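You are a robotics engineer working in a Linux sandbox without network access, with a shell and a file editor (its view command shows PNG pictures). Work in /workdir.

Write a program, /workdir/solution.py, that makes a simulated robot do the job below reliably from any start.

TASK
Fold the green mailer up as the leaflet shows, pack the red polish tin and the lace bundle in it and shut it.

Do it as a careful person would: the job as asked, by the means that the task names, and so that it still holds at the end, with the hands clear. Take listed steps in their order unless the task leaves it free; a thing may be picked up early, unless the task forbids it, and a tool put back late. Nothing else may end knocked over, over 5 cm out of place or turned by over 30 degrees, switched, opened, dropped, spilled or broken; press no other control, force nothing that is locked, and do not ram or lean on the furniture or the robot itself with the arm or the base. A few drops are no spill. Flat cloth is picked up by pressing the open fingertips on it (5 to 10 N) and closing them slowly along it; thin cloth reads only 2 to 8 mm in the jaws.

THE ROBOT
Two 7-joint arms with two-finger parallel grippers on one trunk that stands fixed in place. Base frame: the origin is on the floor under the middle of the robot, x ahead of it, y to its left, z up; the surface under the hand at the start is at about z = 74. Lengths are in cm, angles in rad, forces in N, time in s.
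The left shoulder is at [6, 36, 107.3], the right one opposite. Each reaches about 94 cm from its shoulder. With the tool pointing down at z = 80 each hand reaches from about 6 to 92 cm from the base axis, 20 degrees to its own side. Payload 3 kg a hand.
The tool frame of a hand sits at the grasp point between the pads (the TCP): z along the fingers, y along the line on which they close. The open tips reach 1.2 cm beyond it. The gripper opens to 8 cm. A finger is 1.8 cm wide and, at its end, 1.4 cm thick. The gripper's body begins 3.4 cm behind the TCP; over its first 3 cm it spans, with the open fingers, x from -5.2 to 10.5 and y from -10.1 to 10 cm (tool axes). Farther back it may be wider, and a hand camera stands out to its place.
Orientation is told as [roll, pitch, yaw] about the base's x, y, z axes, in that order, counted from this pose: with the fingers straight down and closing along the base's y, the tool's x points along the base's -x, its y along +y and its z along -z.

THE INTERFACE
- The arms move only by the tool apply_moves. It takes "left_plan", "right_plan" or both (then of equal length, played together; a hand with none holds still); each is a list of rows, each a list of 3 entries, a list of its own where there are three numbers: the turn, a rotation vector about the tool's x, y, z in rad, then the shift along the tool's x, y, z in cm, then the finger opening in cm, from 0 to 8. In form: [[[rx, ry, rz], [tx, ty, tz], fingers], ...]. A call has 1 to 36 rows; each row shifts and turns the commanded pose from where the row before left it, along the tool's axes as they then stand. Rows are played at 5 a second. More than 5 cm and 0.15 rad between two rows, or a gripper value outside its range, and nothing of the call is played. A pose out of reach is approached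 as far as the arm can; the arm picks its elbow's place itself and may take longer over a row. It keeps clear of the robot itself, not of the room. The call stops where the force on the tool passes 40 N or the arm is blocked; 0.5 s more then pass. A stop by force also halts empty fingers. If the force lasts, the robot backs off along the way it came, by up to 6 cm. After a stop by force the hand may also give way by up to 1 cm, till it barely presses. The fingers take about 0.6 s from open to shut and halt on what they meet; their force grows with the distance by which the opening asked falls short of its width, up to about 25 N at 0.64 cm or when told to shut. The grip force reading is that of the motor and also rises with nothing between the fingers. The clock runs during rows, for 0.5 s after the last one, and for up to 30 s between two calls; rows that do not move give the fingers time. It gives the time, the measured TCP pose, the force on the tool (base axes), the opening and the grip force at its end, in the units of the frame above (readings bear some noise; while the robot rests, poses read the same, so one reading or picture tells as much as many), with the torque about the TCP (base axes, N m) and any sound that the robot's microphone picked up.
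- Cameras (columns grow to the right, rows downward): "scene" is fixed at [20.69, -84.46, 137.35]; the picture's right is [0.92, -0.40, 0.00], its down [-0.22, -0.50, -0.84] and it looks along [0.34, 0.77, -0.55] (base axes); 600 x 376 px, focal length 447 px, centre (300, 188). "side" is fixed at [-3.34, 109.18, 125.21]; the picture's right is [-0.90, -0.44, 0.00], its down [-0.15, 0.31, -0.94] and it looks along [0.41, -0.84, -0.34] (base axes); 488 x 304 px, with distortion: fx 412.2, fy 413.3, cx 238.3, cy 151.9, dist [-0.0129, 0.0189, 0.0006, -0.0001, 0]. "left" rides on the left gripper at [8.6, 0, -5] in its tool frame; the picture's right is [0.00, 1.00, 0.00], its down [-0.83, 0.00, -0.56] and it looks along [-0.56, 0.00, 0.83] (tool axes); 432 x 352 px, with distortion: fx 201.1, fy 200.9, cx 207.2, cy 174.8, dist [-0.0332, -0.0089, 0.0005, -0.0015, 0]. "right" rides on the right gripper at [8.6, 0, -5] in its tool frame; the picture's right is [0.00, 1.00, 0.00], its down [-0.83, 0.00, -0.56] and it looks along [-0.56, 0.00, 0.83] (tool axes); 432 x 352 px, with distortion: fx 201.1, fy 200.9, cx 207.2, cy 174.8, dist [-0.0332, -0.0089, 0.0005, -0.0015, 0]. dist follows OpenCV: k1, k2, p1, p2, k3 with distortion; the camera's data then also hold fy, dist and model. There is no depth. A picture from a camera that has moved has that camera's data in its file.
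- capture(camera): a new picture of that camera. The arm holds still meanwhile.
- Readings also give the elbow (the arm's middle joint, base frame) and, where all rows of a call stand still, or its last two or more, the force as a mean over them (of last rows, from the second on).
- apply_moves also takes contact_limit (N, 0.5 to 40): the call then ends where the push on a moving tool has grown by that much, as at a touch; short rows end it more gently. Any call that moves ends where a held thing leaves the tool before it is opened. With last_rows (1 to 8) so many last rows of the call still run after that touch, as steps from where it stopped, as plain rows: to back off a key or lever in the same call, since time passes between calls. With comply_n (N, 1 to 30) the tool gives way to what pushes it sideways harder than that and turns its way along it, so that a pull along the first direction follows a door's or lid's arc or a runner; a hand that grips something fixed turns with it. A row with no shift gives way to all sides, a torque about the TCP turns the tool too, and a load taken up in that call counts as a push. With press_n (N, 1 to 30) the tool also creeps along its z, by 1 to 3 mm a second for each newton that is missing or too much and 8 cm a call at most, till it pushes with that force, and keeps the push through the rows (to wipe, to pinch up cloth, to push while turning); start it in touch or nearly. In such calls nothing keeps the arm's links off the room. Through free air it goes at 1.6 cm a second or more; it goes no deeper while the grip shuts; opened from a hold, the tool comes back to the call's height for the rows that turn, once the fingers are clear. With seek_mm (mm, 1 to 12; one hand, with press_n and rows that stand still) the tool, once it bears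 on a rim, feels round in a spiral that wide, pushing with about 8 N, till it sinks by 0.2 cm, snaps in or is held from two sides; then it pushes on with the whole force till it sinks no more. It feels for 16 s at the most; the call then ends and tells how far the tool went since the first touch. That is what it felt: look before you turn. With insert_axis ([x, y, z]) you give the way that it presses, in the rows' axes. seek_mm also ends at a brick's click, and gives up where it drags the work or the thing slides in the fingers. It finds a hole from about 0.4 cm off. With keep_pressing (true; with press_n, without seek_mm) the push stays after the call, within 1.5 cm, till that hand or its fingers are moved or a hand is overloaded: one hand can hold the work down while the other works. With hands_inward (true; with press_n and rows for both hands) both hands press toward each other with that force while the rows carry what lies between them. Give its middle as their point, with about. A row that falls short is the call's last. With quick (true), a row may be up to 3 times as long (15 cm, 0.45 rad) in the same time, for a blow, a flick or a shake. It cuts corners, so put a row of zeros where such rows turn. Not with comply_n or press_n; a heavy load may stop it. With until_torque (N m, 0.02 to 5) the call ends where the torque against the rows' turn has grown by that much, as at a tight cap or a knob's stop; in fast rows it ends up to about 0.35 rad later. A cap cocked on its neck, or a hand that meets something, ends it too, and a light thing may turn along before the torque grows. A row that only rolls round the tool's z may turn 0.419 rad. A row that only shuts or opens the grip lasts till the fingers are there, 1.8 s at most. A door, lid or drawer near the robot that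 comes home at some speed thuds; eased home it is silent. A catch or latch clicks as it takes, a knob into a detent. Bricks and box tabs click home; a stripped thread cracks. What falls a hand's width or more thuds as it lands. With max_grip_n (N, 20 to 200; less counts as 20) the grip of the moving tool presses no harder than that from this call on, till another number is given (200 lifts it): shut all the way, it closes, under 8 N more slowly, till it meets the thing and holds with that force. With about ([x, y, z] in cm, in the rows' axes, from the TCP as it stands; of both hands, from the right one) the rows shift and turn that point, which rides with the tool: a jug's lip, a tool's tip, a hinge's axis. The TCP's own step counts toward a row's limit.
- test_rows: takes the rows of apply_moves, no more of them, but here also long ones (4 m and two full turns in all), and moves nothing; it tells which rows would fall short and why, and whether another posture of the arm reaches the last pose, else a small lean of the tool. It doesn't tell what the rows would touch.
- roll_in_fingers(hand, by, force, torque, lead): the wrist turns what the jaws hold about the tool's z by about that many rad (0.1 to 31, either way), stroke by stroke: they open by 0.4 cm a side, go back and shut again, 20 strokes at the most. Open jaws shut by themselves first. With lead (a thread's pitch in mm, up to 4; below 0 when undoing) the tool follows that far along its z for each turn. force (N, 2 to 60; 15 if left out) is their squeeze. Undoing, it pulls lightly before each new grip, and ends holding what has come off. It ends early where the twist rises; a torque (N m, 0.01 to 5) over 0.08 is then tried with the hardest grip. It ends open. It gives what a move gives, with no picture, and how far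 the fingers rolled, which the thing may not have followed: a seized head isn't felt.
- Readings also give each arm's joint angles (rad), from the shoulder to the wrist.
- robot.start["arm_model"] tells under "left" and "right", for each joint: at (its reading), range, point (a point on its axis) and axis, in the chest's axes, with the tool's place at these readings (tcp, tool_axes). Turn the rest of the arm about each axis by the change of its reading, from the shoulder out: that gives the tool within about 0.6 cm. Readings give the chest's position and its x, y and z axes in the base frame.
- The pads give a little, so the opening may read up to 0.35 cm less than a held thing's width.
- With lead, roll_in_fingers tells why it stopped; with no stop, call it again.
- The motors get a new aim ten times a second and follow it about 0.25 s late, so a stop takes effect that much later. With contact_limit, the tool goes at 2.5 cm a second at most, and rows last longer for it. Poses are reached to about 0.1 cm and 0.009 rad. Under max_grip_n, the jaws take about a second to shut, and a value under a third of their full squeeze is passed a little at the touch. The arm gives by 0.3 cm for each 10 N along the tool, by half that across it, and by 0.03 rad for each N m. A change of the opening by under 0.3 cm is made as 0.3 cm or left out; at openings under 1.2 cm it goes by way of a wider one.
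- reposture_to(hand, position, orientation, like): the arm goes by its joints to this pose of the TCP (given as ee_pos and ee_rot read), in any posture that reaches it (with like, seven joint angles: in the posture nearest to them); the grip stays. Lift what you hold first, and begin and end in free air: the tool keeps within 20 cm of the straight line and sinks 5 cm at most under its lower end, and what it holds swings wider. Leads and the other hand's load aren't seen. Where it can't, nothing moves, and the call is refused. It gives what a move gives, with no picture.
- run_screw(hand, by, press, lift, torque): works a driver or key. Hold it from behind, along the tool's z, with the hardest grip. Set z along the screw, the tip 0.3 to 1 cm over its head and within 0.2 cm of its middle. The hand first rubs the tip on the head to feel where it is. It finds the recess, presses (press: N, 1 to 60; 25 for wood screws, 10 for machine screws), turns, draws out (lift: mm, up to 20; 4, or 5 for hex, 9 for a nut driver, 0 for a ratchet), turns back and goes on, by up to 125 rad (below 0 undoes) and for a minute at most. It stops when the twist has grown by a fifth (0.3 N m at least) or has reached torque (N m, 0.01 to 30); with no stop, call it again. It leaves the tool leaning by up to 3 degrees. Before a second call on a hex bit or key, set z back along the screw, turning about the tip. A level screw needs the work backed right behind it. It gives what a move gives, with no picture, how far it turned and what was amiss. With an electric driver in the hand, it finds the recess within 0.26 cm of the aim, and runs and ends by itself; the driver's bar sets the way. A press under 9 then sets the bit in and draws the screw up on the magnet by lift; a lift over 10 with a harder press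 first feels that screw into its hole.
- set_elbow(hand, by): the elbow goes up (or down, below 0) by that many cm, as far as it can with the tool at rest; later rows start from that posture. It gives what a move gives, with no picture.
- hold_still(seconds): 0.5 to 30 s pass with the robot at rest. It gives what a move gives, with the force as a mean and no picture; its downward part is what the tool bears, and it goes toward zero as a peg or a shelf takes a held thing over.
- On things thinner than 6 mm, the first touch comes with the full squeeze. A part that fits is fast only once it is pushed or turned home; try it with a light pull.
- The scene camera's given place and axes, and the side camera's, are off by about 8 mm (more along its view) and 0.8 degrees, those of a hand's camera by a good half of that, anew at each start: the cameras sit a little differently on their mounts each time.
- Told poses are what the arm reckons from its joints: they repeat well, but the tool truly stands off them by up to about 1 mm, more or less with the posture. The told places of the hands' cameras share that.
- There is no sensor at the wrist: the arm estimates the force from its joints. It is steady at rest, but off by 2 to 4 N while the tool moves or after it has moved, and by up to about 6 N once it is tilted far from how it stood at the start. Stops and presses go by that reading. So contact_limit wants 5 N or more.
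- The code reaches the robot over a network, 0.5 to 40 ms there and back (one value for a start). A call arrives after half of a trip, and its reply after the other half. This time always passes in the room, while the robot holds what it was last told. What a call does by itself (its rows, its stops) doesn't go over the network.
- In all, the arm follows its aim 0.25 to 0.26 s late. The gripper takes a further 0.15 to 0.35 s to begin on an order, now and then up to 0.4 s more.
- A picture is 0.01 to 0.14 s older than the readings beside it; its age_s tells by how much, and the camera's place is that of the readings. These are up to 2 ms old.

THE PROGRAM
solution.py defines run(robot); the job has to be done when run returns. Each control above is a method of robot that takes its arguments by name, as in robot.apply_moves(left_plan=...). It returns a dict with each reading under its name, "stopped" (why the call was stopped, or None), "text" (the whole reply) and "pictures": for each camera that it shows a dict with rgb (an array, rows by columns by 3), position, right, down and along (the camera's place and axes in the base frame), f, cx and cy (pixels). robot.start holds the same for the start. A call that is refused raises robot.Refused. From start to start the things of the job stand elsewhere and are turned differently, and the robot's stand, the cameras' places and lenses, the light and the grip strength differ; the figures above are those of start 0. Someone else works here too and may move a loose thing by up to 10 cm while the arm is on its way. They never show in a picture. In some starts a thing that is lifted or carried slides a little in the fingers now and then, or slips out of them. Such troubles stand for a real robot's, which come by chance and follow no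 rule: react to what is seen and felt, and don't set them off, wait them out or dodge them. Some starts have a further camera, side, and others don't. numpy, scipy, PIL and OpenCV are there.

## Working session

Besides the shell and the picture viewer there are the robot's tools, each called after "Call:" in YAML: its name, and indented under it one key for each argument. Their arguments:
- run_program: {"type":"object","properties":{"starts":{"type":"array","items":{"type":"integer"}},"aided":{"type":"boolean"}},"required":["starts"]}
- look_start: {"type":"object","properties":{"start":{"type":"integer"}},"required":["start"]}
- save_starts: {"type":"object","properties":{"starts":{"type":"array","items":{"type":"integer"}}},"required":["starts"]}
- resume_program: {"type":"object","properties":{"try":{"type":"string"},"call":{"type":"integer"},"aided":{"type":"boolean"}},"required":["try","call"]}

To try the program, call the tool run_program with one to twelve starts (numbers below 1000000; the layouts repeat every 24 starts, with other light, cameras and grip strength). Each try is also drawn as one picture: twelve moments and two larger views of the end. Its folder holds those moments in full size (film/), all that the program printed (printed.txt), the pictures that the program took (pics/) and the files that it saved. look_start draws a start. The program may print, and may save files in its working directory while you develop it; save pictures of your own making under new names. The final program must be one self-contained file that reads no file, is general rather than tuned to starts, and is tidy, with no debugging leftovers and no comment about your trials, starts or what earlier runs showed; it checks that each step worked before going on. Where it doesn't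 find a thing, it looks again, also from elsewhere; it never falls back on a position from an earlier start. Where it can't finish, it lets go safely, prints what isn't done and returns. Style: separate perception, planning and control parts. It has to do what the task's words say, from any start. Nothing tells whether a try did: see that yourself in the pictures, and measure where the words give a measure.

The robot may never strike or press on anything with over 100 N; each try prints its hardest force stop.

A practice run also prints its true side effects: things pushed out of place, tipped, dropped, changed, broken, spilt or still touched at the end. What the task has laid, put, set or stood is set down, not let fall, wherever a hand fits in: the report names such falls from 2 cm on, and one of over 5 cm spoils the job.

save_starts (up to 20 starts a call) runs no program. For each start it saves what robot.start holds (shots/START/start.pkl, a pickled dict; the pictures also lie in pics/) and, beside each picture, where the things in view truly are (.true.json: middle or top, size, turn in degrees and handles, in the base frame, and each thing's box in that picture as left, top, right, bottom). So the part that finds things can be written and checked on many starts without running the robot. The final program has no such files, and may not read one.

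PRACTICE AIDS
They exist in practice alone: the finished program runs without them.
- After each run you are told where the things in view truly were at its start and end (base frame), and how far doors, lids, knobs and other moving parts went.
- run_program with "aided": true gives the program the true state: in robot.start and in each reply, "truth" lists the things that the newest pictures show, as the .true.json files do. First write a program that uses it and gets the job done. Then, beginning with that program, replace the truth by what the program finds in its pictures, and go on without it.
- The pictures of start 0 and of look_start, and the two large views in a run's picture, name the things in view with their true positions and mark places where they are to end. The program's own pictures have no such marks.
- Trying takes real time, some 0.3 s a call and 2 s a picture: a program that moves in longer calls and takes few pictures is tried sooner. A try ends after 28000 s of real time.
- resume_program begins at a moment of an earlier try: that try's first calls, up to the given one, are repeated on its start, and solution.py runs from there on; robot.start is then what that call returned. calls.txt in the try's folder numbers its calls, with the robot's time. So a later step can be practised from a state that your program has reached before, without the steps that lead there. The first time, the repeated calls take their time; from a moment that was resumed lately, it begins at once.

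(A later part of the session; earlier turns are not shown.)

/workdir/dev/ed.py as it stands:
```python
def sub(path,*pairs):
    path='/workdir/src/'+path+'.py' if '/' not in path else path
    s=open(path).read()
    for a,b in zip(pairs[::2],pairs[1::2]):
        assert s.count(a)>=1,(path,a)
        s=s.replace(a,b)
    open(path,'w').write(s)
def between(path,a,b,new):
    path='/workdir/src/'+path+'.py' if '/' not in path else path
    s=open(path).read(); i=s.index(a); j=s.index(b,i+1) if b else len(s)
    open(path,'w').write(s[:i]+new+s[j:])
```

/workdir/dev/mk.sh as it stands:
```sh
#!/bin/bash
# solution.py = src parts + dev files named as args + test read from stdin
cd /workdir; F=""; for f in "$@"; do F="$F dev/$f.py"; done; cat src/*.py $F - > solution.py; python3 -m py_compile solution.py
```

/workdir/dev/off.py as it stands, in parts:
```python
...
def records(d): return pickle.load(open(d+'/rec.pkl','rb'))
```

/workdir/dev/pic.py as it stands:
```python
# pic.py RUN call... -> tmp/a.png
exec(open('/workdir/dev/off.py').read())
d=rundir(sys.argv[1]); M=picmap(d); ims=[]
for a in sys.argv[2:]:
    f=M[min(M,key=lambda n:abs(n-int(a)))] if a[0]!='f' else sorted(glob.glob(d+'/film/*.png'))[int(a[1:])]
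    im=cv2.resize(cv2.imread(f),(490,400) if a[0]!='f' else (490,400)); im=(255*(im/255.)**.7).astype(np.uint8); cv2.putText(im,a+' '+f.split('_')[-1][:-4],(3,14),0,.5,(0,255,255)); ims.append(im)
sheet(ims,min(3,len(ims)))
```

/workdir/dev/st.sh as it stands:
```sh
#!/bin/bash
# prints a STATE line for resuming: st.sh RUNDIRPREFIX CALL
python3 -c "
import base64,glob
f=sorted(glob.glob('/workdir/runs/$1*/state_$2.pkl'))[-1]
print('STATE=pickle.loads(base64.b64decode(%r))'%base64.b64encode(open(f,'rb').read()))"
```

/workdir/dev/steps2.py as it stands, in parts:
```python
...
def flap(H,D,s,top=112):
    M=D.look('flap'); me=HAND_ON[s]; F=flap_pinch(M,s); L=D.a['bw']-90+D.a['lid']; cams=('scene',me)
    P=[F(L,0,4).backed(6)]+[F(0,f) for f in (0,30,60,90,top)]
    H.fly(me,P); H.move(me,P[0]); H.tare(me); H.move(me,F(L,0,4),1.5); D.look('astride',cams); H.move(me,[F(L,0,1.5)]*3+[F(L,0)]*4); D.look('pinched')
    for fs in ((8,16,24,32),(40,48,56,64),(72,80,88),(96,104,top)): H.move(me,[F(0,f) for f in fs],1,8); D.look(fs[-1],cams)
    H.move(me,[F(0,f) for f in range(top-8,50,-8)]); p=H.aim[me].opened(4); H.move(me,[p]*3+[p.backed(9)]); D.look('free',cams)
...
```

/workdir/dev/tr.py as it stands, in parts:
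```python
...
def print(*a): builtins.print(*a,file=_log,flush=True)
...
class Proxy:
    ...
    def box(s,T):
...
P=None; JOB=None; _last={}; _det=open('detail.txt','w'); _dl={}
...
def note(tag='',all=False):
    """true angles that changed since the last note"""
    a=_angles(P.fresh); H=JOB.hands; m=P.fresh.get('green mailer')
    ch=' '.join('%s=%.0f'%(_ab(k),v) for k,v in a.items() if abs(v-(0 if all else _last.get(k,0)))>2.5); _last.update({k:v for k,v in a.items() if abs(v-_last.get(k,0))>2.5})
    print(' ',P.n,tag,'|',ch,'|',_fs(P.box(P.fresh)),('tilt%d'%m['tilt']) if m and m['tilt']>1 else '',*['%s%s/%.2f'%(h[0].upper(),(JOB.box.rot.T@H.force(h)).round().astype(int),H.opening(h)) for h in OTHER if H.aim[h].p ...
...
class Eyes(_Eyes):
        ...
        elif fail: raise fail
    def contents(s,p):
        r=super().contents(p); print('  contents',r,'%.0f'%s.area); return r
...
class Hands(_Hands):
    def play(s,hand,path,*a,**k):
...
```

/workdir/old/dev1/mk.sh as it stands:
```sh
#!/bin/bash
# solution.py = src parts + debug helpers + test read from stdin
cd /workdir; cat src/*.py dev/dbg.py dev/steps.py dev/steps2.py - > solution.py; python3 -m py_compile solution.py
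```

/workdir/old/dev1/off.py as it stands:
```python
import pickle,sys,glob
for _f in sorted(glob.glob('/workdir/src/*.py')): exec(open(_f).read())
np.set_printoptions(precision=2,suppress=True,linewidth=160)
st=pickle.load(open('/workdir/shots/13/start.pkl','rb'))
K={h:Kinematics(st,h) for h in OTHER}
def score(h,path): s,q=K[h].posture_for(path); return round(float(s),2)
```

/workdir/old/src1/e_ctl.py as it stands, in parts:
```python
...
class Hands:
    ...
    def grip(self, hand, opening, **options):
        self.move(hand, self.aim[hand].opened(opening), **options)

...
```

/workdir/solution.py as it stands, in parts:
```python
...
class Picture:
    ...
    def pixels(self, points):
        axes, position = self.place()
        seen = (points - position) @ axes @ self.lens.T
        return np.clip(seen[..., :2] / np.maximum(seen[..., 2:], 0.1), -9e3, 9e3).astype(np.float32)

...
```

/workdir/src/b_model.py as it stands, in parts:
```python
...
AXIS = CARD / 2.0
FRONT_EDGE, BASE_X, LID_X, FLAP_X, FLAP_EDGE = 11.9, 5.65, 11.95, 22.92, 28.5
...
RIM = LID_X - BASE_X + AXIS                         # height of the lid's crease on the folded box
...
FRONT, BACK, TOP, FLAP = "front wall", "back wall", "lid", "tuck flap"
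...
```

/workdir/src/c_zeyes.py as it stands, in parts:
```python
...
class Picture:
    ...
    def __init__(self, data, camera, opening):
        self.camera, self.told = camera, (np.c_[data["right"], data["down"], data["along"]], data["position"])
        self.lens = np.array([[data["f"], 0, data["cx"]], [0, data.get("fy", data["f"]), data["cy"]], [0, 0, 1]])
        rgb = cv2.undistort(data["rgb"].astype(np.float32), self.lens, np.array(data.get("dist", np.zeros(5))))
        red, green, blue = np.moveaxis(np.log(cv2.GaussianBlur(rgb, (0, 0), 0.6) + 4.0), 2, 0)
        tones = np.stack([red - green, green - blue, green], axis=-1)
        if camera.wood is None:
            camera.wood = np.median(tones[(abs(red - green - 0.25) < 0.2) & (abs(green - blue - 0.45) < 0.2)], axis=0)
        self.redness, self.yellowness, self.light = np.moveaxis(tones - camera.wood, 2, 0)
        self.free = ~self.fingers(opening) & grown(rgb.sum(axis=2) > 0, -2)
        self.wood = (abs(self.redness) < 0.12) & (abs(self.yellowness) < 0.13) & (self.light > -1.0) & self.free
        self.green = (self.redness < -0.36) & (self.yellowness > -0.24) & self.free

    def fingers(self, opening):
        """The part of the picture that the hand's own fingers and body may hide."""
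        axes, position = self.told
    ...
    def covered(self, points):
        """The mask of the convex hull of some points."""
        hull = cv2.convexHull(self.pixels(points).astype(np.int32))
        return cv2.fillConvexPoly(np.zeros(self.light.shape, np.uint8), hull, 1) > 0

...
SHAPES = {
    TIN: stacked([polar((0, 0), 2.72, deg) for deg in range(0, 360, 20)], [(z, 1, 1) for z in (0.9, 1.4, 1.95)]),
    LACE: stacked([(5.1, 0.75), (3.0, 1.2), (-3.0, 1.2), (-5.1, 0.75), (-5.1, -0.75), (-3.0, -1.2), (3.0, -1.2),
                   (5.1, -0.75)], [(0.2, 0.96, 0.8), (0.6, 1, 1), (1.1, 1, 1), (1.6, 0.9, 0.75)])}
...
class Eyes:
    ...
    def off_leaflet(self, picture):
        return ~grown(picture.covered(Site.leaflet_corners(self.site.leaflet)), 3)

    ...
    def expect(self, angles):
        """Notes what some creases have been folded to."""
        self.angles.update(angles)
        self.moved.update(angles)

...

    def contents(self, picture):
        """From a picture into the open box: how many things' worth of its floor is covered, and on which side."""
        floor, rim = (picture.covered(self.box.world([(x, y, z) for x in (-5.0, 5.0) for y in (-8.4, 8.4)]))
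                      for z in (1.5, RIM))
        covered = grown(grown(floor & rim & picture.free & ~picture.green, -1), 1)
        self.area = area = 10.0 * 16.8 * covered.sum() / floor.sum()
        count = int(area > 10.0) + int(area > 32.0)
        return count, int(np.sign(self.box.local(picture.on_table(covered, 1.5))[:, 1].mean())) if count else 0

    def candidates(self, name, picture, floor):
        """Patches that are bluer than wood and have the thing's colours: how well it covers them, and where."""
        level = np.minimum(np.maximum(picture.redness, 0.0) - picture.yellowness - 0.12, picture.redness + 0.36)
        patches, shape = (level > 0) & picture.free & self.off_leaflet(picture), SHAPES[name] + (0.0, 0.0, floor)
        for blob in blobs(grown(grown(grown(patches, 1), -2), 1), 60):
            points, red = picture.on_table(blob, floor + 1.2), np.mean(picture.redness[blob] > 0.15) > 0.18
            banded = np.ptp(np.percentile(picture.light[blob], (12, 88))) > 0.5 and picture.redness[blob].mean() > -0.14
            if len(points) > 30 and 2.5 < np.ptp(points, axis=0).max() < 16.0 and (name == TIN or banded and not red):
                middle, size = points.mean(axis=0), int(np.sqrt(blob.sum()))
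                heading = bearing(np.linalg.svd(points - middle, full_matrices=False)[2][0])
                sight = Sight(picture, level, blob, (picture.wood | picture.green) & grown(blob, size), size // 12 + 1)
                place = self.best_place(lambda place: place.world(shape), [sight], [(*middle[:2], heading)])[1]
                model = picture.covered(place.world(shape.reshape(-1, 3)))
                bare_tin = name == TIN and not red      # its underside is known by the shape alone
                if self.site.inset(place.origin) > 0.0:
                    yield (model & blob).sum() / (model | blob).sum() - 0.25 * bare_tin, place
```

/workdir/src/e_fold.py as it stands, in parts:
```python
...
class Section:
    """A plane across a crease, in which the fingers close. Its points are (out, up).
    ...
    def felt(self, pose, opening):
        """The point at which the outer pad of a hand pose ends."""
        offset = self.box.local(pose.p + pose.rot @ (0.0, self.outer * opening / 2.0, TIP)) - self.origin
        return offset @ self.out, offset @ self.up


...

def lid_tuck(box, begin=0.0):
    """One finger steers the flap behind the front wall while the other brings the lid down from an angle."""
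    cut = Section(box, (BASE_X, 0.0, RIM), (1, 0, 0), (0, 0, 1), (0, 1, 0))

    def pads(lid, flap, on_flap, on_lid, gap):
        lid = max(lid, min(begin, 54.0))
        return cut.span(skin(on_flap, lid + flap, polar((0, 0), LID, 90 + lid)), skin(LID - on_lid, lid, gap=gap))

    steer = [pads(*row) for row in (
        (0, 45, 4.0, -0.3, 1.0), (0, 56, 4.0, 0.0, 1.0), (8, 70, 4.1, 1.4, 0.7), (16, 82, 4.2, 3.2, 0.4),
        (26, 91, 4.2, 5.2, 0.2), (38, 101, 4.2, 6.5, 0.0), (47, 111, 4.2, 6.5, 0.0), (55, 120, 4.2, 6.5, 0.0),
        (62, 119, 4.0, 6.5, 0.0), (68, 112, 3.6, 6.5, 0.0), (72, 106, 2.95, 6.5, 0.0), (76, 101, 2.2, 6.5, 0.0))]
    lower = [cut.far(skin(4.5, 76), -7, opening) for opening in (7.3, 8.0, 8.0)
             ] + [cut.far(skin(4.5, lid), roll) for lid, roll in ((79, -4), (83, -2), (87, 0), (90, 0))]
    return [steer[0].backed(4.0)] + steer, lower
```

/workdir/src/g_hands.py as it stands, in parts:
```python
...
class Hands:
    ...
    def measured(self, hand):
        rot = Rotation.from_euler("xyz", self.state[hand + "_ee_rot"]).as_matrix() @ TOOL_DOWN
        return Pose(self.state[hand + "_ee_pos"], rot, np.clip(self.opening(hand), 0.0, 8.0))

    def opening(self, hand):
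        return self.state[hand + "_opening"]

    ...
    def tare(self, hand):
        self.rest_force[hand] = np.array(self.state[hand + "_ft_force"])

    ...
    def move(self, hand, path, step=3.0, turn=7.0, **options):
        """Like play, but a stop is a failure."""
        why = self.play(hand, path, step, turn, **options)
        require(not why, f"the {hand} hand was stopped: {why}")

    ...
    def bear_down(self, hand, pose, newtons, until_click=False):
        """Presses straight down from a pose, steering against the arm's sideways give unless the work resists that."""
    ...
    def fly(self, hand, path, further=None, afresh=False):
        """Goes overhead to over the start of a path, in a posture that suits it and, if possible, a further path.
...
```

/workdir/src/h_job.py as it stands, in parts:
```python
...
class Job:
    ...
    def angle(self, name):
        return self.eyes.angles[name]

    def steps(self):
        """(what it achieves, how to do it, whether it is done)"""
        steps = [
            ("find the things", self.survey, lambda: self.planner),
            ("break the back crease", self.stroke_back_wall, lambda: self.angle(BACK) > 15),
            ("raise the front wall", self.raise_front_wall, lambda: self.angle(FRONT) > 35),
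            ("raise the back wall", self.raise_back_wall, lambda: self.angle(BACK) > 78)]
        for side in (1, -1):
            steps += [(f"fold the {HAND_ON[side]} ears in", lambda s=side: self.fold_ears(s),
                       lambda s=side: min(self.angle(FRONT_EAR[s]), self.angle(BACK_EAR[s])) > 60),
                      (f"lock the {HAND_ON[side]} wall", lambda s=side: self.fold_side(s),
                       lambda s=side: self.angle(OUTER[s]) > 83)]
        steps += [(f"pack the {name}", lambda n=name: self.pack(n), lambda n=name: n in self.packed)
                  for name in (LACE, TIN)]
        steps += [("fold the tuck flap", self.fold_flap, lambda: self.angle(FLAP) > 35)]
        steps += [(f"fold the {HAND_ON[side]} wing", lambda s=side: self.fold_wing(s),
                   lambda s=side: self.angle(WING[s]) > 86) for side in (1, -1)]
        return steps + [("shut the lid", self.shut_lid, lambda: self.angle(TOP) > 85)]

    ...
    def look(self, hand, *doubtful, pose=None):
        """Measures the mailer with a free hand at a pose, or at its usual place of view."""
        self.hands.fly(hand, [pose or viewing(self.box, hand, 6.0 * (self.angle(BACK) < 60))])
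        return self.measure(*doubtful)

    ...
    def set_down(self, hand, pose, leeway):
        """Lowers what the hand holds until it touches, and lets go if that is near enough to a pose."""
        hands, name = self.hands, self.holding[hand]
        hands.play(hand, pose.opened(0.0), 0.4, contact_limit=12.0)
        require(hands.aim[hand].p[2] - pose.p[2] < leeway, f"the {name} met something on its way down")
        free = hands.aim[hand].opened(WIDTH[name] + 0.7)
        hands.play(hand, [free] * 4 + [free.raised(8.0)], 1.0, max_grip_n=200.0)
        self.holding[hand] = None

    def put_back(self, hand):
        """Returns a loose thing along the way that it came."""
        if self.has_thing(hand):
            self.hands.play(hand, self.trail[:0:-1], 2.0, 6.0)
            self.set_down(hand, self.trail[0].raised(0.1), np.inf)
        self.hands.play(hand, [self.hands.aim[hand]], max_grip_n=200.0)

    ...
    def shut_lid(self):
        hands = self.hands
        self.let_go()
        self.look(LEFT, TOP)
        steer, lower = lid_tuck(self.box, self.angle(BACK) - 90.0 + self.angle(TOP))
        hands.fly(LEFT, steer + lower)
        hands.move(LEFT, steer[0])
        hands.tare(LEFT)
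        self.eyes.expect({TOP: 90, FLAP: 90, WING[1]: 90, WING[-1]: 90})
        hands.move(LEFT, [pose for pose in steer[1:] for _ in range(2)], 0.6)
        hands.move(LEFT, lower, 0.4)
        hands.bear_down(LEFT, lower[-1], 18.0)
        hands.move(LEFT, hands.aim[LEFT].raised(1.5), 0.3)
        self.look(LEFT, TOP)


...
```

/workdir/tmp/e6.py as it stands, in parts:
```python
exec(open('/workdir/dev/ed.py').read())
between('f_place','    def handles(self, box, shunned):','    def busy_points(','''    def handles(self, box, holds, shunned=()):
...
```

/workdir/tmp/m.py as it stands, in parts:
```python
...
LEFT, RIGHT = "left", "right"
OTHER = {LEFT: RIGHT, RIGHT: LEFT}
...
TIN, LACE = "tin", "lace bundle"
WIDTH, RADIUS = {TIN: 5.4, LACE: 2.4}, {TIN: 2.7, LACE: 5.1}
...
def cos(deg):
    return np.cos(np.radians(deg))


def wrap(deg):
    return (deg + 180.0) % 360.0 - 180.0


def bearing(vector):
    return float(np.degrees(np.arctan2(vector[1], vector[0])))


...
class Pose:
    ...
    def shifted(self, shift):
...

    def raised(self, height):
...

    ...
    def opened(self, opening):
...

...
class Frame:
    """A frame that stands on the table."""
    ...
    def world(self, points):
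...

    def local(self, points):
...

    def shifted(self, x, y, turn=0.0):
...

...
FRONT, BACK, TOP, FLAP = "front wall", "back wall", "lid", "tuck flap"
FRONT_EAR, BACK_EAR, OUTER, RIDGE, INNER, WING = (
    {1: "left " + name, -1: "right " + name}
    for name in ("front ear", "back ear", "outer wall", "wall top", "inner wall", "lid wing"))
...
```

```bash
cd /workdir && python3 - <<'E'
exec(open('dev/ed.py').read())
sub('c_zeyes','''        self.green = (self.redness < -0.36) & (self.yellowness > -0.24) & self.free
''','''        self.green = (self.redness < -0.36) & (self.yellowness > -0.24) & self.free
        # above 0 on what is bluer than the wood and redder than the mailer, as the loose things are
        self.foreign = np.minimum(np.maximum(self.redness, 0.0) - self.yellowness - 0.12, self.redness + 0.36)
''',
'''        level = np.minimum(np.maximum(picture.redness, 0.0) - picture.yellowness - 0.12, picture.redness + 0.36)
        patches, shape = (level > 0) & picture.free & self.off_leaflet(picture), SHAPES[name] + (0.0, 0.0, floor)
''','''        level, shape = picture.foreign, SHAPES[name] + (0.0, 0.0, floor)
        patches = (level > 0) & picture.free & self.off_leaflet(picture)
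''',
'''    def contents(self, picture):''','''    def came_along(self, name, picture, grip, pose):
        """Whether a loose thing that a hand took at a grip is still at its fingers, now that it has this pose."""
        points = self.things[name].world(SHAPES[name].reshape(-1, 3))
        space = picture.covered(pose.p + (points - grip.p) @ grip.rot @ pose.rot.T) & picture.free
        self.share = np.sum(picture.foreign[space] > 0) / max(space.sum(), 1)
        return np.sum(picture.foreign[space] > 0) > 0.5 * space.sum()

    def contents(self, picture):''')
between('h_job','        free = hands.aim[hand].opened(WIDTH[name] + 0.7)','    def put_back','''        free, grip = hands.aim[hand].opened(WIDTH[name] + 0.7), self.trail[0]
        self.holding[hand] = None
        hands.play(hand, [free] * 4, max_grip_n=200.0)
        for _ in range(6):
            hands.play(hand, free.raised(max(grip.p[2] + 3.2 - free.p[2], 0.0)), 1.0)
            if not self.eyes.came_along(name, self.shoot(hand), grip, hands.aim[hand]):
                break
            hands.play(hand, [free, free.raised(0.5)] * 3 + [free], 1.0)       # it clings to a pad: shake it off
        hands.play(hand, free.raised(8.0), 1.0)

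''')
sub('h_job','''        return steps + [("shut the lid", self.shut_lid, lambda: self.angle(TOP) > 85)]''',
'''        return steps + [("shut the lid", self.shut_lid, lambda: self.angle(TOP) > 72),
                        ("press the lid home", self.press_lid, lambda: self.angle(TOP) > 86)]''',
'''        hands.bear_down(LEFT, lower[-1], 18.0)
        hands.move(LEFT, hands.aim[LEFT].raised(1.5), 0.3)
        self.look(LEFT, TOP)
''','''        self.feel_lid(lower[-1], 18.0)

    def press_lid(self):
        """If the lid stands ajar, presses on it right over the flap."""
        if self.angle(TOP) < 88.0:
            pose = lid_tuck(self.box)[1][-1].shifted(self.box.rot @ (-5.0, 0.0, 10.0 * cos(self.angle(TOP))))
            self.hands.fly(LEFT, [pose])
            self.hands.move(LEFT, pose.raised(1.0))
            self.hands.tare(LEFT)
            self.hands.move(LEFT, pose, 0.3)
            self.feel_lid(pose, 30.0)

    def feel_lid(self, pose, newtons):
        """Bears on the lid, feels how low it goes and looks whether it stays there."""
        self.hands.bear_down(LEFT, pose, newtons)
        self.eyes.expect({TOP: lid_felt(self.box, self.hands.measured(LEFT))})
        self.hands.move(LEFT, self.hands.aim[LEFT].raised(1.5), 0.3)
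        self.look(LEFT, TOP)
''')
sub('e_fold','''def lid_tuck(box, begin=0.0):
    """One finger steers the flap behind the front wall while the other brings the lid down from an angle."""
    cut = Section(box, (BASE_X, 0.0, RIM), (1, 0, 0), (0, 0, 1), (0, 1, 0))
''','''def lid_section(box):
    return Section(box, (BASE_X, 0.0, RIM), (1, 0, 0), (0, 0, 1), (0, 1, 0))


def lid_felt(box, pose):
    """The angle of the lid on which the outer finger of a hand rests."""
    out, up = lid_section(box).felt(pose, 8.0)
    return 90.0 - bearing((-out, up - AXIS))


def lid_tuck(box, begin=0.0):
    """One finger steers the flap behind the front wall while the other brings the lid down from an angle."""
    cut = lid_section(box)
''')
s=open('dev/tr.py').read()
s=s.replace("    def contents(s,p):","    def came_along(s,*a):\n        r=super().came_along(*a); print('  along',P.n,a[0],r,'%.2f'%s.share); return r\n    def contents(s,p):")
open('dev/tr.py','w').write(s)
E
grep -n "def expect" -A5 src/c_zeyes.py; grep -n "^RIM\|RIM *=\|RIM," src/b_model.py; sed -n 1,20p src/e_fold.py; tail -12 runs/093_start102/detail.txt | cut -c1-150
(dev/st.sh 093_start102 457; cat <<'E'
def lace(tag):
    t=P.fresh.get('lace bundle'); print(P.n,tag,t and (JOB.box.local(np.array(t['centre'])),t['yaw'],t['tilt'],t['foot_top_z']),JOB.hands.opening(RIGHT))
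def experiment(j):
    H=j.hands
    for h in OTHER: H.aim[h]=H.measured(h)
    here=H.aim[RIGHT]=H.aim[RIGHT].opened(0.0)
    j.holding={LEFT:None,RIGHT:LACE}; j.trail=[here.raised(-1.65)]
    j.eyes.things[LACE]=Frame(*(here.p-3*here.rot[:,0])[:2],bearing(here.rot[:,0]))
    sh=j.shoot
    def shoot(h): p=sh(h); lace('shot'); return p
    j.shoot=shoot
    H.play=(lambda play: lambda hand,path,*a,**k: None if 'contact_limit' in k else play(hand,path,*a,**k))(H.play)
    j.set_down(RIGHT,here,0.7); lace('end')
E
) | dev/mk.sh tr
```

```text
250:    def expect(self, angles):
251-        """Notes what some creases have been folded to."""
252-        self.angles.update(angles)
253-        self.moved.update(angles)
254-
255-    def track(self, pictures, doubtful=()):
7:RIM = LID_X - BASE_X + AXIS                         # height of the lid's crease on the folded box
# ============================================================================ planning: folds

class Section:
    """A plane across a crease, in which the fingers close. Its points are (out, up).

    At roll 0 the fingers point against up; roll tips the tool outward, pitch toward its camera.
    """

    def __init__(self, box, origin, out, up, camera):
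        self.box, self.origin, self.out, self.up = box, np.array(origin, float), np.array(out), np.array(up)
        self.axis = np.cross(self.up, self.out)
        x = self.axis * np.sign(self.axis @ camera)
        self.rot = np.c_[x, np.cross(x, self.up), -self.up]
        self.outer = np.sign(self.rot[:, 1] @ self.out)

    @classmethod
    def level(cls, box, heading, offset, along, camera):
        """Across a crease on the table that lies at offset toward heading; along goes to the left."""
        return cls(box, yaw(heading) @ (offset, along, 0.0), toward(heading), (0, 0, 1), toward(camera))

616 shut_lid:2047/<module> L*(7.1,-0.1,23.4)F[ 0 -2  4]/4.72  box-0.2,-0.0,-0  
617 shut_lid:2050/<module> L*(0.7,-0.0,14.4)F[0 2 1]/6.94 tf=96 lid=20 bw=91 box-0.2,-0.1,-0  
618 shut_lid:2050/<module> L*(-2.2,-0.1,8.8)F[-2  2  5]/6.79 lid=70 tf=104 box-0.2,-0.2,0  
619 shut_lid:2051/<module> L*(-2.9,-0.0,8.2)F[-2  4  7]/7.96 lid=82 tf=96 box-0.4,-0.1,0  
620 bear_down:1386/shut_lid L*(-2.9,-0.0,8.2)F[-1  3 11]/8.00  box-0.4,-0.1,0  
621 bear_down:1386/shut_lid L*(-2.9,-0.0,8.2)F[-1  1 15]/8.00  box-0.4,-0.1,0  
622 bear_down:1386/shut_lid L*(-2.9,-0.0,8.2)F[-2  2 20]/8.00  box-0.4,-0.1,0  
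623 shut_lid:2053/<module> L*(-3.0,0.1,8.9)F[ 0  2 -3]/8.00  box-0.5,0.1,0  
624 rise:1395/fly  box-0.5,0.1,0  
625 fly:1424/look  box-0.5,0.1,0  
628 park:1403/release  box0.1,-0.0,0  
629 park:1403/release  box0.1,-0.0,0  
```

Call:
resume_program:
  try: "093_start102"
  call: 487
  aided: true

```text
start 102: the program ran to its end; ended at 811 s after 4 calls; force stops 0; side effects: wm laces was dropped, not set down; lace bundle was let fall 8 cm into its place; picture: runs/096_start102/film.png
truly, at the start (base frame, cm): green mailer middle [60.2, 6.4, 74.1], turned -107.0 degrees; red polish tin middle [39.2, 31.8, 75.0], turned 134.0 degrees; green mailer inside top [60.6, 6.3, 74.3], turned -107.0 degrees; lace bundle middle [63.4, -25.1, 74.8], turned -164.0 degrees; green mailer right inner wall middle [54.5, -12.6, 74.1], turned to 0.0 degrees (shut 90.0, open 0.0); green mailer right wall top middle [55.5, -9.4, 74.1], turned to 0.0 degrees (shut 90.0, open 0.0); green mailer right back ear middle [65.1, -7.5, 74.1], turned to 0.0 degrees (shut 90.0, open 0.0); green mailer left front ear middle [55.4, 20.4, 74.1], turned to -0.0 degrees (shut 90.0, open 0.0); green mailer right outer wall middle [56.5, -6.0, 74.1], turned to -0.0 degrees (shut 90.0, open 0.0); green mailer right lid wing middle [73.8, -9.2, 74.1], turned to 0.0 degrees (shut 90.0, open 0.0); green mailer left inner wall middle [65.9, 25.5, 74.1], turned to 0.0 degrees (shut 90.0, open 0.0); leaflet middle [84.1, -40.2, 87.3], turned -96.0 degrees; green mailer left wall top middle [65.0, 22.2, 74.1], turned to 0.0 degrees (shut 90.0, open 0.0); green mailer left outer wall middle [64.0, 18.9, 74.1], turned to -0.0 degrees (shut 90.0, open 0.0); green mailer right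 front ear middle [48.5, -2.6, 74.1], turned to -0.0 degrees (shut 90.0, open 0.0); green mailer front wall middle [51.8, 9.0, 74.1], turned to 0.0 degrees (shut 90.0, open 0.0)
truly, at the end (base frame, cm): green mailer middle [53.0, 8.0, 74.1], turned -83.0 degrees; red polish tin middle [43.0, 48.0, 75.0], turned 135.0 degrees; green mailer inside top [53.4, 8.1, 74.3], turned -83.0 degrees; lace bundle middle [53.4, 4.8, 75.1], turned -146.0 degrees; green mailer right wall top middle [54.2, -1.4, 80.5], turned to 89.9 degrees (shut 90.0, open 0.0); green mailer right inner wall middle [54.1, -1.0, 77.4], turned to 89.4 degrees (shut 90.0, open 0.0); green mailer lid middle [58.7, 8.8, 85.9], turned to -0.0 degrees (shut 90.0, open 0.0); green mailer front wall middle [47.4, 7.3, 77.3], turned to 90.1 degrees (shut 90.0, open 0.0); green mailer right outer wall middle [54.2, -1.7, 77.3], turned to 89.6 degrees (shut 90.0, open 0.0); green mailer right lid wing middle [60.1, -2.2, 86.0], turned to 0.2 degrees (shut 90.0, open 0.0); green mailer back wall middle [58.6, 8.7, 77.3], turned to 89.4 degrees (shut 90.0, open 0.0); green mailer tuck flap middle [58.7, 8.8, 94.2], turned to 0.9 degrees (shut 90.0, open 0.0); green mailer left wall top middle [51.8, 17.5, 80.5], turned to 89.4 degrees (shut 90.0, open 0.0); green mailer left inner wall middle [51.8, 17.1, 77.4], turned to 89.9 degrees (shut 90.0, open 0.0); green mailer left outer wall middle [51.7, 17.8, 77.3], turned to 89.6 degrees (shut 90.0, open 0.0); green mailer left lid wing middle [57.3, 19.7, 86.0], turned to 0.1 degrees (shut 90.0, open 0.0)
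truly, parts that move: green mailer right inner wall turns from 90 (shut) to 0 (open) degrees: 0 at the start, 0 to 89.4 on the way, 89.4 at the end; green mailer right wall top turns from 90 (shut) to 0 (open) degrees: 0 at the start, 0 to 89.9 on the way, 89.9 at the end; green mailer right back ear turns from 90 (shut) to 0 (open) degrees: 0 at the start, 0 to 0 on the way, 0 at the end; green mailer left front ear turns from 90 (shut) to 0 (open) degrees: -0 at the start, -0 to -0 on the way, -0 at the end; green mailer right outer wall turns from 90 (shut) to 0 (open) degrees: -0 at the start, -0 to 89.6 on the way, 89.6 at the end; green mailer right lid wing turns from 90 (shut) to 0 (open) degrees: 0 at the start, 0 to 0.2 on the way, 0.2 at the end; green mailer left inner wall turns from 90 (shut) to 0 (open) degrees: 0 at the start, 0 to 89.9 on the way, 89.9 at the end; green mailer left wall top turns from 90 (shut) to 0 (open) degrees: 0 at the start, 0 to 89.4 on the way, 89.4 at the end
```

```bash
cd /workdir; cat runs/096_start102/log.txt; python3 dev/pic.py 096_start102 $(grep capture runs/096_start102/calls.txt | awk '$1>487{print $1}')
```

```text
460 shot (array([ 0.27, -2.84,  4.2 ]), -145.0, 3, [77.2, 79.2]) 3.12
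  along 460 lace bundle False 0.45
461 end (array([ 0.11, -3.33,  1.1 ]), -146.0, 0, [74.3, 76.0]) 3.12
end 461 t811 peak3
```

View /workdir/tmp/a.png

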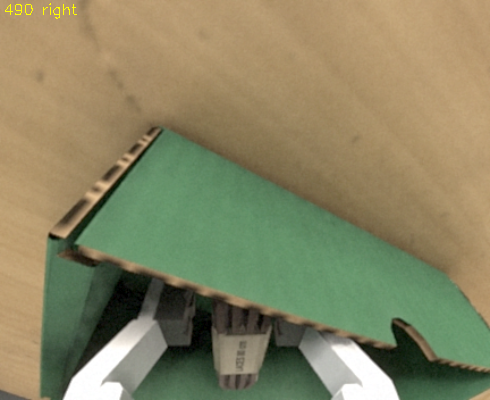

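```bash
cd /workdir && python3 - <<'E'
exec(open('dev/ed.py').read())
sub('c_zeyes','''        self.share = np.sum''','''        space[:int(picture.pixels(pose.p)[1])] = False          # a wall may hide the part nearer than the fingers
        self.share = np.sum''')
E
sed -n '/^def lace(tag)/,$p' solution.py > tmp/exp1.py; (dev/st.sh 093_start102 457; cat tmp/exp1.py) | dev/mk.sh tr
```

```text
(no output)
```

Call:
resume_program:
  try: "093_start102"
  call: 487
  aided: true

```text
start 102: the program ran to its end; ended at 814 s after 7 calls; force stops 0; side effects: none; picture: runs/097_start102/film.png
truly, at the start (base frame, cm): green mailer middle [60.2, 6.4, 74.1], turned -107.0 degrees; red polish tin middle [39.2, 31.8, 75.0], turned 134.0 degrees; green mailer inside top [60.6, 6.3, 74.3], turned -107.0 degrees; lace bundle middle [63.4, -25.1, 74.8], turned -164.0 degrees; green mailer right inner wall middle [54.5, -12.6, 74.1], turned to 0.0 degrees (shut 90.0, open 0.0); green mailer right wall top middle [55.5, -9.4, 74.1], turned to 0.0 degrees (shut 90.0, open 0.0); green mailer right back ear middle [65.1, -7.5, 74.1], turned to 0.0 degrees (shut 90.0, open 0.0); green mailer left front ear middle [55.4, 20.4, 74.1], turned to -0.0 degrees (shut 90.0, open 0.0); green mailer right outer wall middle [56.5, -6.0, 74.1], turned to -0.0 degrees (shut 90.0, open 0.0); green mailer right lid wing middle [73.8, -9.2, 74.1], turned to 0.0 degrees (shut 90.0, open 0.0); green mailer left inner wall middle [65.9, 25.5, 74.1], turned to 0.0 degrees (shut 90.0, open 0.0); leaflet middle [84.1, -40.2, 87.3], turned -96.0 degrees; green mailer left wall top middle [65.0, 22.2, 74.1], turned to 0.0 degrees (shut 90.0, open 0.0); green mailer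 left outer wall middle [64.0, 18.9, 74.1], turned to -0.0 degrees (shut 90.0, open 0.0); green mailer right front ear middle [48.5, -2.6, 74.1], turned to -0.0 degrees (shut 90.0, open 0.0); green mailer front wall middle [51.8, 9.0, 74.1], turned to 0.0 degrees (shut 90.0, open 0.0)
truly, at the end (base frame, cm): green mailer middle [53.0, 8.0, 74.1], turned -83.0 degrees; red polish tin middle [43.0, 48.0, 75.0], turned 135.0 degrees; green mailer inside top [53.4, 8.1, 74.3], turned -83.0 degrees; lace bundle middle [53.4, 5.2, 75.1], turned -144.0 degrees; green mailer right wall top middle [54.2, -1.4, 80.5], turned to 89.9 degrees (shut 90.0, open 0.0); green mailer lid middle [58.7, 8.7, 85.9], turned to -0.0 degrees (shut 90.0, open 0.0); green mailer right inner wall middle [54.1, -1.0, 77.4], turned to 89.4 degrees (shut 90.0, open 0.0); green mailer front wall middle [47.4, 7.3, 77.3], turned to 90.1 degrees (shut 90.0, open 0.0); green mailer right outer wall middle [54.2, -1.8, 77.3], turned to 89.6 degrees (shut 90.0, open 0.0); green mailer right lid wing middle [60.1, -2.2, 86.0], turned to 0.2 degrees (shut 90.0, open 0.0); green mailer back wall middle [58.6, 8.7, 77.3], turned to 89.4 degrees (shut 90.0, open 0.0); green mailer tuck flap middle [58.7, 8.8, 94.2], turned to 0.9 degrees (shut 90.0, open 0.0); green mailer left wall top middle [51.8, 17.5, 80.5], turned to 89.4 degrees (shut 90.0, open 0.0); green mailer left inner wall middle [51.8, 17.1, 77.4], turned to 89.9 degrees (shut 90.0, open 0.0); green mailer left outer wall middle [51.7, 17.8, 77.3], turned to 89.6 degrees (shut 90.0, open 0.0); green mailer left lid wing middle [57.3, 19.7, 86.0], turned to 0.1 degrees (shut 90.0, open 0.0)
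truly, parts that move: green mailer right inner wall turns from 90 (shut) to 0 (open) degrees: 0 at the start, 0 to 89.4 on the way, 89.4 at the end; green mailer right wall top turns from 90 (shut) to 0 (open) degrees: 0 at the start, 0 to 89.9 on the way, 89.9 at the end; green mailer right back ear turns from 90 (shut) to 0 (open) degrees: 0 at the start, 0 to 0 on the way, 0 at the end; green mailer left front ear turns from 90 (shut) to 0 (open) degrees: -0 at the start, -0 to -0 on the way, -0 at the end; green mailer right outer wall turns from 90 (shut) to 0 (open) degrees: -0 at the start, -0 to 89.6 on the way, 89.6 at the end; green mailer right lid wing turns from 90 (shut) to 0 (open) degrees: 0 at the start, 0 to 0.2 on the way, 0.2 at the end; green mailer left inner wall turns from 90 (shut) to 0 (open) degrees: 0 at the start, 0 to 89.9 on the way, 89.9 at the end; green mailer left wall top turns from 90 (shut) to 0 (open) degrees: 0 at the start, 0 to 89.4 on the way, 89.4 at the end
```

```bash
cd /workdir && cat runs/097_start102/log.txt; tail -8 runs/097_start102/calls.txt
```

```text
460 shot (array([ 0.27, -2.84,  4.2 ]), -145.0, 3, [77.2, 79.2]) 3.12
  along 460 lace bundle True 0.86
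463 shot (array([ 0.16, -2.93,  1.1 ]), -144.0, 0, [74.3, 76.0]) 3.12
  along 463 lace bundle False 0.20
464 end (array([ 0.16, -2.93,  1.1 ]), -144.0, 0, [74.3, 76.0]) 3.12
end 464 t814 peak4
487 806.3 s apply_moves
488 808.0 s apply_moves
489 808.9 s apply_moves
490 809.0 s capture
491 811.1 s apply_moves
492 812.0 s apply_moves
493 812.1 s capture
494 814.0 s apply_moves
```

```bash
cd /workdir && ls runs/093_start102/state_*|tail -3; S=$(ls runs/093_start102/state_6*|tail -1|sed 's/.*state_//;s/.pkl//'); (dev/st.sh 093_start102 $S; cat <<'E'
def experiment(j):
    H=j.hands
    for h in OTHER: H.aim[h]=H.measured(h)
    H.aim[LEFT]=H.aim[LEFT].opened(8.0)
    j.holding={LEFT:None,RIGHT:None}
    j.eyes.expect({TOP: 90, FLAP: 90, WING[1]: 90, WING[-1]: 90})
    H.rest_force[LEFT]=H.rest_force[LEFT]*0
    j.feel_lid(H.aim[LEFT],1.0); print('lid',j.angle(TOP))
    j.press_lid(); print('lid',j.angle(TOP)); note('',True)
E
) | dev/mk.sh tr
```

```text
runs/093_start102/state_58.pkl
runs/093_start102/state_581.pkl
runs/093_start102/state_607.pkl
```

Call:
resume_program:
  try: "093_start102"
  call: 622
  aided: true

```text
start 102: the program ran to its end; ended at 1067 s after 17 calls; force stops 0; side effects: wm laces was dropped, not set down; lace bundle was let fall 9 cm into its place; picture: runs/098_start102/film.png
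truly, at the start (base frame, cm): green mailer middle [60.2, 6.4, 74.1], turned -107.0 degrees; red polish tin middle [39.2, 31.8, 75.0], turned 134.0 degrees; green mailer inside top [60.6, 6.3, 74.3], turned -107.0 degrees; lace bundle middle [63.4, -25.1, 74.8], turned -164.0 degrees; green mailer right inner wall middle [54.5, -12.6, 74.1], turned to 0.0 degrees (shut 90.0, open 0.0); green mailer right wall top middle [55.5, -9.4, 74.1], turned to 0.0 degrees (shut 90.0, open 0.0); green mailer right back ear middle [65.1, -7.5, 74.1], turned to 0.0 degrees (shut 90.0, open 0.0); green mailer left front ear middle [55.4, 20.4, 74.1], turned to -0.0 degrees (shut 90.0, open 0.0); green mailer right outer wall middle [56.5, -6.0, 74.1], turned to -0.0 degrees (shut 90.0, open 0.0); green mailer right lid wing middle [73.8, -9.2, 74.1], turned to 0.0 degrees (shut 90.0, open 0.0); green mailer left inner wall middle [65.9, 25.5, 74.1], turned to 0.0 degrees (shut 90.0, open 0.0); leaflet middle [84.1, -40.2, 87.3], turned -96.0 degrees; green mailer left wall top middle [65.0, 22.2, 74.1], turned to 0.0 degrees (shut 90.0, open 0.0); green mailer left outer wall middle [64.0, 18.9, 74.1], turned to -0.0 degrees (shut 90.0, open 0.0); green mailer right front ear middle [48.5, -2.6, 74.1], turned to -0.0 degrees (shut 90.0, open 0.0); green mailer front wall middle [51.8, 9.0, 74.1], turned to 0.0 degrees (shut 90.0, open 0.0)
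truly, at the end (base frame, cm): green mailer middle [49.6, 10.8, 74.1], turned -93.0 degrees; red polish tin middle [48.3, 14.2, 75.3], turned 133.0 degrees; lace bundle middle [48.9, 8.4, 75.1], turned -151.0 degrees; green mailer left wall top middle [50.1, 20.3, 80.5], turned to 88.1 degrees (shut 90.0, open 0.0); green mailer left lid wing middle [49.8, 19.4, 78.8], turned to 92.6 degrees (shut 90.0, open 0.0); green mailer lid middle [49.7, 10.8, 81.1], turned to 82.5 degrees (shut 90.0, open 0.0); green mailer left inner wall middle [50.0, 19.9, 77.4], turned to 91.3 degrees (shut 90.0, open 0.0); green mailer left outer wall middle [50.1, 20.6, 77.3], turned to 89.6 degrees (shut 90.0, open 0.0); green mailer tuck flap middle [44.3, 11.0, 78.9], turned to 96.4 degrees (shut 90.0, open 0.0); green mailer front wall middle [43.9, 11.1, 77.3], turned to 89.8 degrees (shut 90.0, open 0.0); green mailer back wall middle [55.2, 10.5, 77.3], turned to 91.0 degrees (shut 90.0, open 0.0); green mailer right wall top middle [49.1, 1.3, 80.5], turned to 87.6 degrees (shut 90.0, open 0.0); green mailer right lid wing middle [49.0, 2.3, 78.8], turned to 94.1 degrees (shut 90.0, open 0.0); green mailer right outer wall middle [49.1, 0.9, 77.3], turned to 89.6 degrees (shut 90.0, open 0.0)
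truly, parts that move: green mailer right inner wall turns from 90 (shut) to 0 (open) degrees: 0 at the start, 0 to 91.8 on the way, 91.8 at the end; green mailer right wall top turns from 90 (shut) to 0 (open) degrees: 0 at the start, 0 to 90.1 on the way, 87.6 at the end; green mailer right back ear turns from 90 (shut) to 0 (open) degrees: 0 at the start, 0 to 0 on the way, 0 at the end; green mailer left front ear turns from 90 (shut) to 0 (open) degrees: -0 at the start, -0 to -0 on the way, -0 at the end; green mailer right outer wall turns from 90 (shut) to 0 (open) degrees: -0 at the start, -0 to 90.4 on the way, 89.6 at the end; green mailer right lid wing turns from 90 (shut) to 0 (open) degrees: 0 at the start, 0 to 172 on the way, 94.1 at the end; green mailer left inner wall turns from 90 (shut) to 0 (open) degrees: 0 at the start, 0 to 91.3 on the way, 91.3 at the end; green mailer left wall top turns from 90 (shut) to 0 (open) degrees: 0 at the start, 0 to 89.6 on the way, 88.1 at the end
```

```bash
cd /workdir && cat runs/098_start102/log.txt; cut -c1-150 runs/098_start102/detail.txt
```

```text
  612 see -0.14,0.04,-0.1 w0.00  | lwt=88 llw=93 lid=82 liw=91 low=90 tf=97 fw=90 bw=91 rwt=88 rlw=94 riw=92 row=90 | (49.8,11.1,-3) 
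lid 83.22130357398126
  624 see -0.14,0.00,-0.0 w0.00  |  | (49.6,10.8,-3) 
lid 83.18758269846909
  624  | lwt=88 llw=93 lid=82 liw=91 low=90 tf=96 fw=90 bw=91 rwt=88 rlw=94 row=90 | (49.6,10.8,-3) 
end 624 t1067 peak35
608 feel_lid:2095/experiment L*(-2.8,0.1,8.9)F[-1 -1  4]/8.00 lid=82 tf=97 fw=90 rlw=94 llw=93 bw=91 lwt=88 rwt=88 liw=91 riw=92 low=90 row=90 box-0.4
609 rise:1415/fly  box-0.4,0.0,-0  
610 fly:1444/look  box-0.4,0.0,-0  
613 fly:1444/press_lid  box0.1,-0.0,0  
614 press_lid:2086/experiment L*(-8.0,0.2,9.3)F[-1  1  3]/8.00  box0.1,-0.0,0  
615 press_lid:2088/experiment L*(-7.8,0.2,8.8)F[-2  2 15]/7.96  box0.1,-0.0,0  
616 bear_down:1406/feel_lid L*(-7.8,0.2,8.8)F[-2  6 18]/8.00 lid=84 box0.1,-0.1,0  
617 bear_down:1406/feel_lid L*(-7.9,0.1,8.8)F[ 1  9 21]/8.00  box0.1,-0.1,0  
618 bear_down:1406/feel_lid L*(-7.9,0.1,8.8)F[ 0 11 26]/8.00  box0.1,-0.1,0  
619 bear_down:1406/feel_lid L*(-7.9,0.1,8.8)F[ 0  9 30]/8.00  box0.1,-0.1,0  
620 feel_lid:2095/press_lid L*(-8.2,-0.0,9.1)F[ 1 -1 -1]/8.00  box-0.1,-0.4,-0  
621 rise:1415/fly  box-0.1,-0.4,-0  
622 fly:1444/look  box-0.1,-0.4,-0  
```

```bash
cd /workdir && cat > tmp/inside.py <<'E'
exec(open('/workdir/dev/off.py').read())
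rows=[]
for pat in sys.argv[1:]:
  for d in sorted(glob.glob('/workdir/runs/%s*'%pat)):
    try: R=records(d)
    except Exception: continue
    got={}
    for r in R:
        T=r['T']; m=T.get('green mailer')
        if not m or 'lid' not in T or T['lid'].get('now',0)>20: continue
        M=Frame(*m['centre'][:2],wrap(m['yaw']+90))
        for k,n in (('lace bundle',LACE),('red polish tin',TIN)):
            if k in T:
                t=T[k]; c=M.local(np.array(t['centre']))
                if abs(c[0])<4 and abs(c[1])<8 and c[2]<1.6:
                    p=M.local(Frame(*t['centre'][:2],t['yaw']).world(SHAPES[n].reshape(-1,3)))
                    got.setdefault(n,[]).append((c[0],c[1],p[:,0].min(),p[:,0].max(),abs(p[:,1]).max()))
    if len(got)==2: rows.append((got[LACE][-1][2],d[-12:],np.array(got[LACE][0]),np.array(got[LACE][-1]),np.array(got[TIN][-1])[[0,1,2,4]]))
rows.sort(key=lambda r:r[0])
for r in rows[:9]+rows[len(rows)//2:][:1]+rows[-3:]: print(*r[1:])
print(len(rows))
E
python3 tmp/inside.py 089 090 091 092 093
```

```text
093_start102 [-0.39 -2.37 -5.08  4.29  5.78] [-0.37 -2.42 -5.06  4.31  5.83] [-1.27  3.14 -3.98  5.84]
/089_start34 [ 0.25 -3.1  -4.67  5.16  6.01] [ 0.19 -3.04 -4.78  5.15  5.8 ] [-0.98  3.37 -3.69  6.07]
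093_start103 [ 0.23 -3.05 -4.63  5.09  6.11] [ 0.15 -2.9  -4.7   5.01  5.95] [-1.28  3.44 -4.    6.14]
/090_start24 [ 0.41 -3.29 -4.41  5.24  6.42] [ 0.26 -3.3  -4.65  5.17  6.21] [-1.13  2.27 -3.84  4.97]
/091_start82 [ 0.34 -3.21 -4.45  5.14  6.41] [ 0.19 -3.11 -4.63  5.02  6.24] [-1.38  3.35 -4.09  6.06]
/091_start77 [ 0.23 -3.05 -4.59  5.05  6.18] [ 0.23 -3.1  -4.59  5.06  6.23] [-1.35  3.14 -4.03  5.86]
/091_start75 [ 0.23 -3.29 -4.53  4.99  6.56] [ 0.21 -3.07 -4.58  5.    6.27] [-1.46  3.42 -4.16  6.14]
/092_start90 [ 0.32 -3.16 -4.54  5.17  6.22] [ 0.3  -3.26 -4.58  5.19  6.25] [-1.12  3.16 -3.82  5.88]
/091_start78 [ 0.42 -3.17 -4.41  5.24  6.3 ] [ 0.31 -3.09 -4.55  5.16  6.15] [-1.21  3.26 -3.93  5.95]
093_start101 [ 0.43 -3.08 -4.4   5.25  6.2 ] [ 0.4  -2.99 -4.42  5.23  6.12] [-1.12  3.46 -3.81  6.18]
/091_start84 [ 0.35 -2.86 -4.4   5.11  6.13] [ 0.45 -2.88 -4.31  5.21  6.15] [-0.98  3.35 -3.69  6.06]
093_start100 [ 0.49 -3.12 -4.33  5.32  6.25] [ 0.49 -3.02 -4.3   5.29  6.22] [-1.4   2.95 -4.12  5.64]
/090_start33 [ 0.43 -3.08 -4.36  5.22  6.27] [ 0.53 -3.06 -4.26  5.32  6.26] [-1.56  3.21 -4.26  5.93]
57
```

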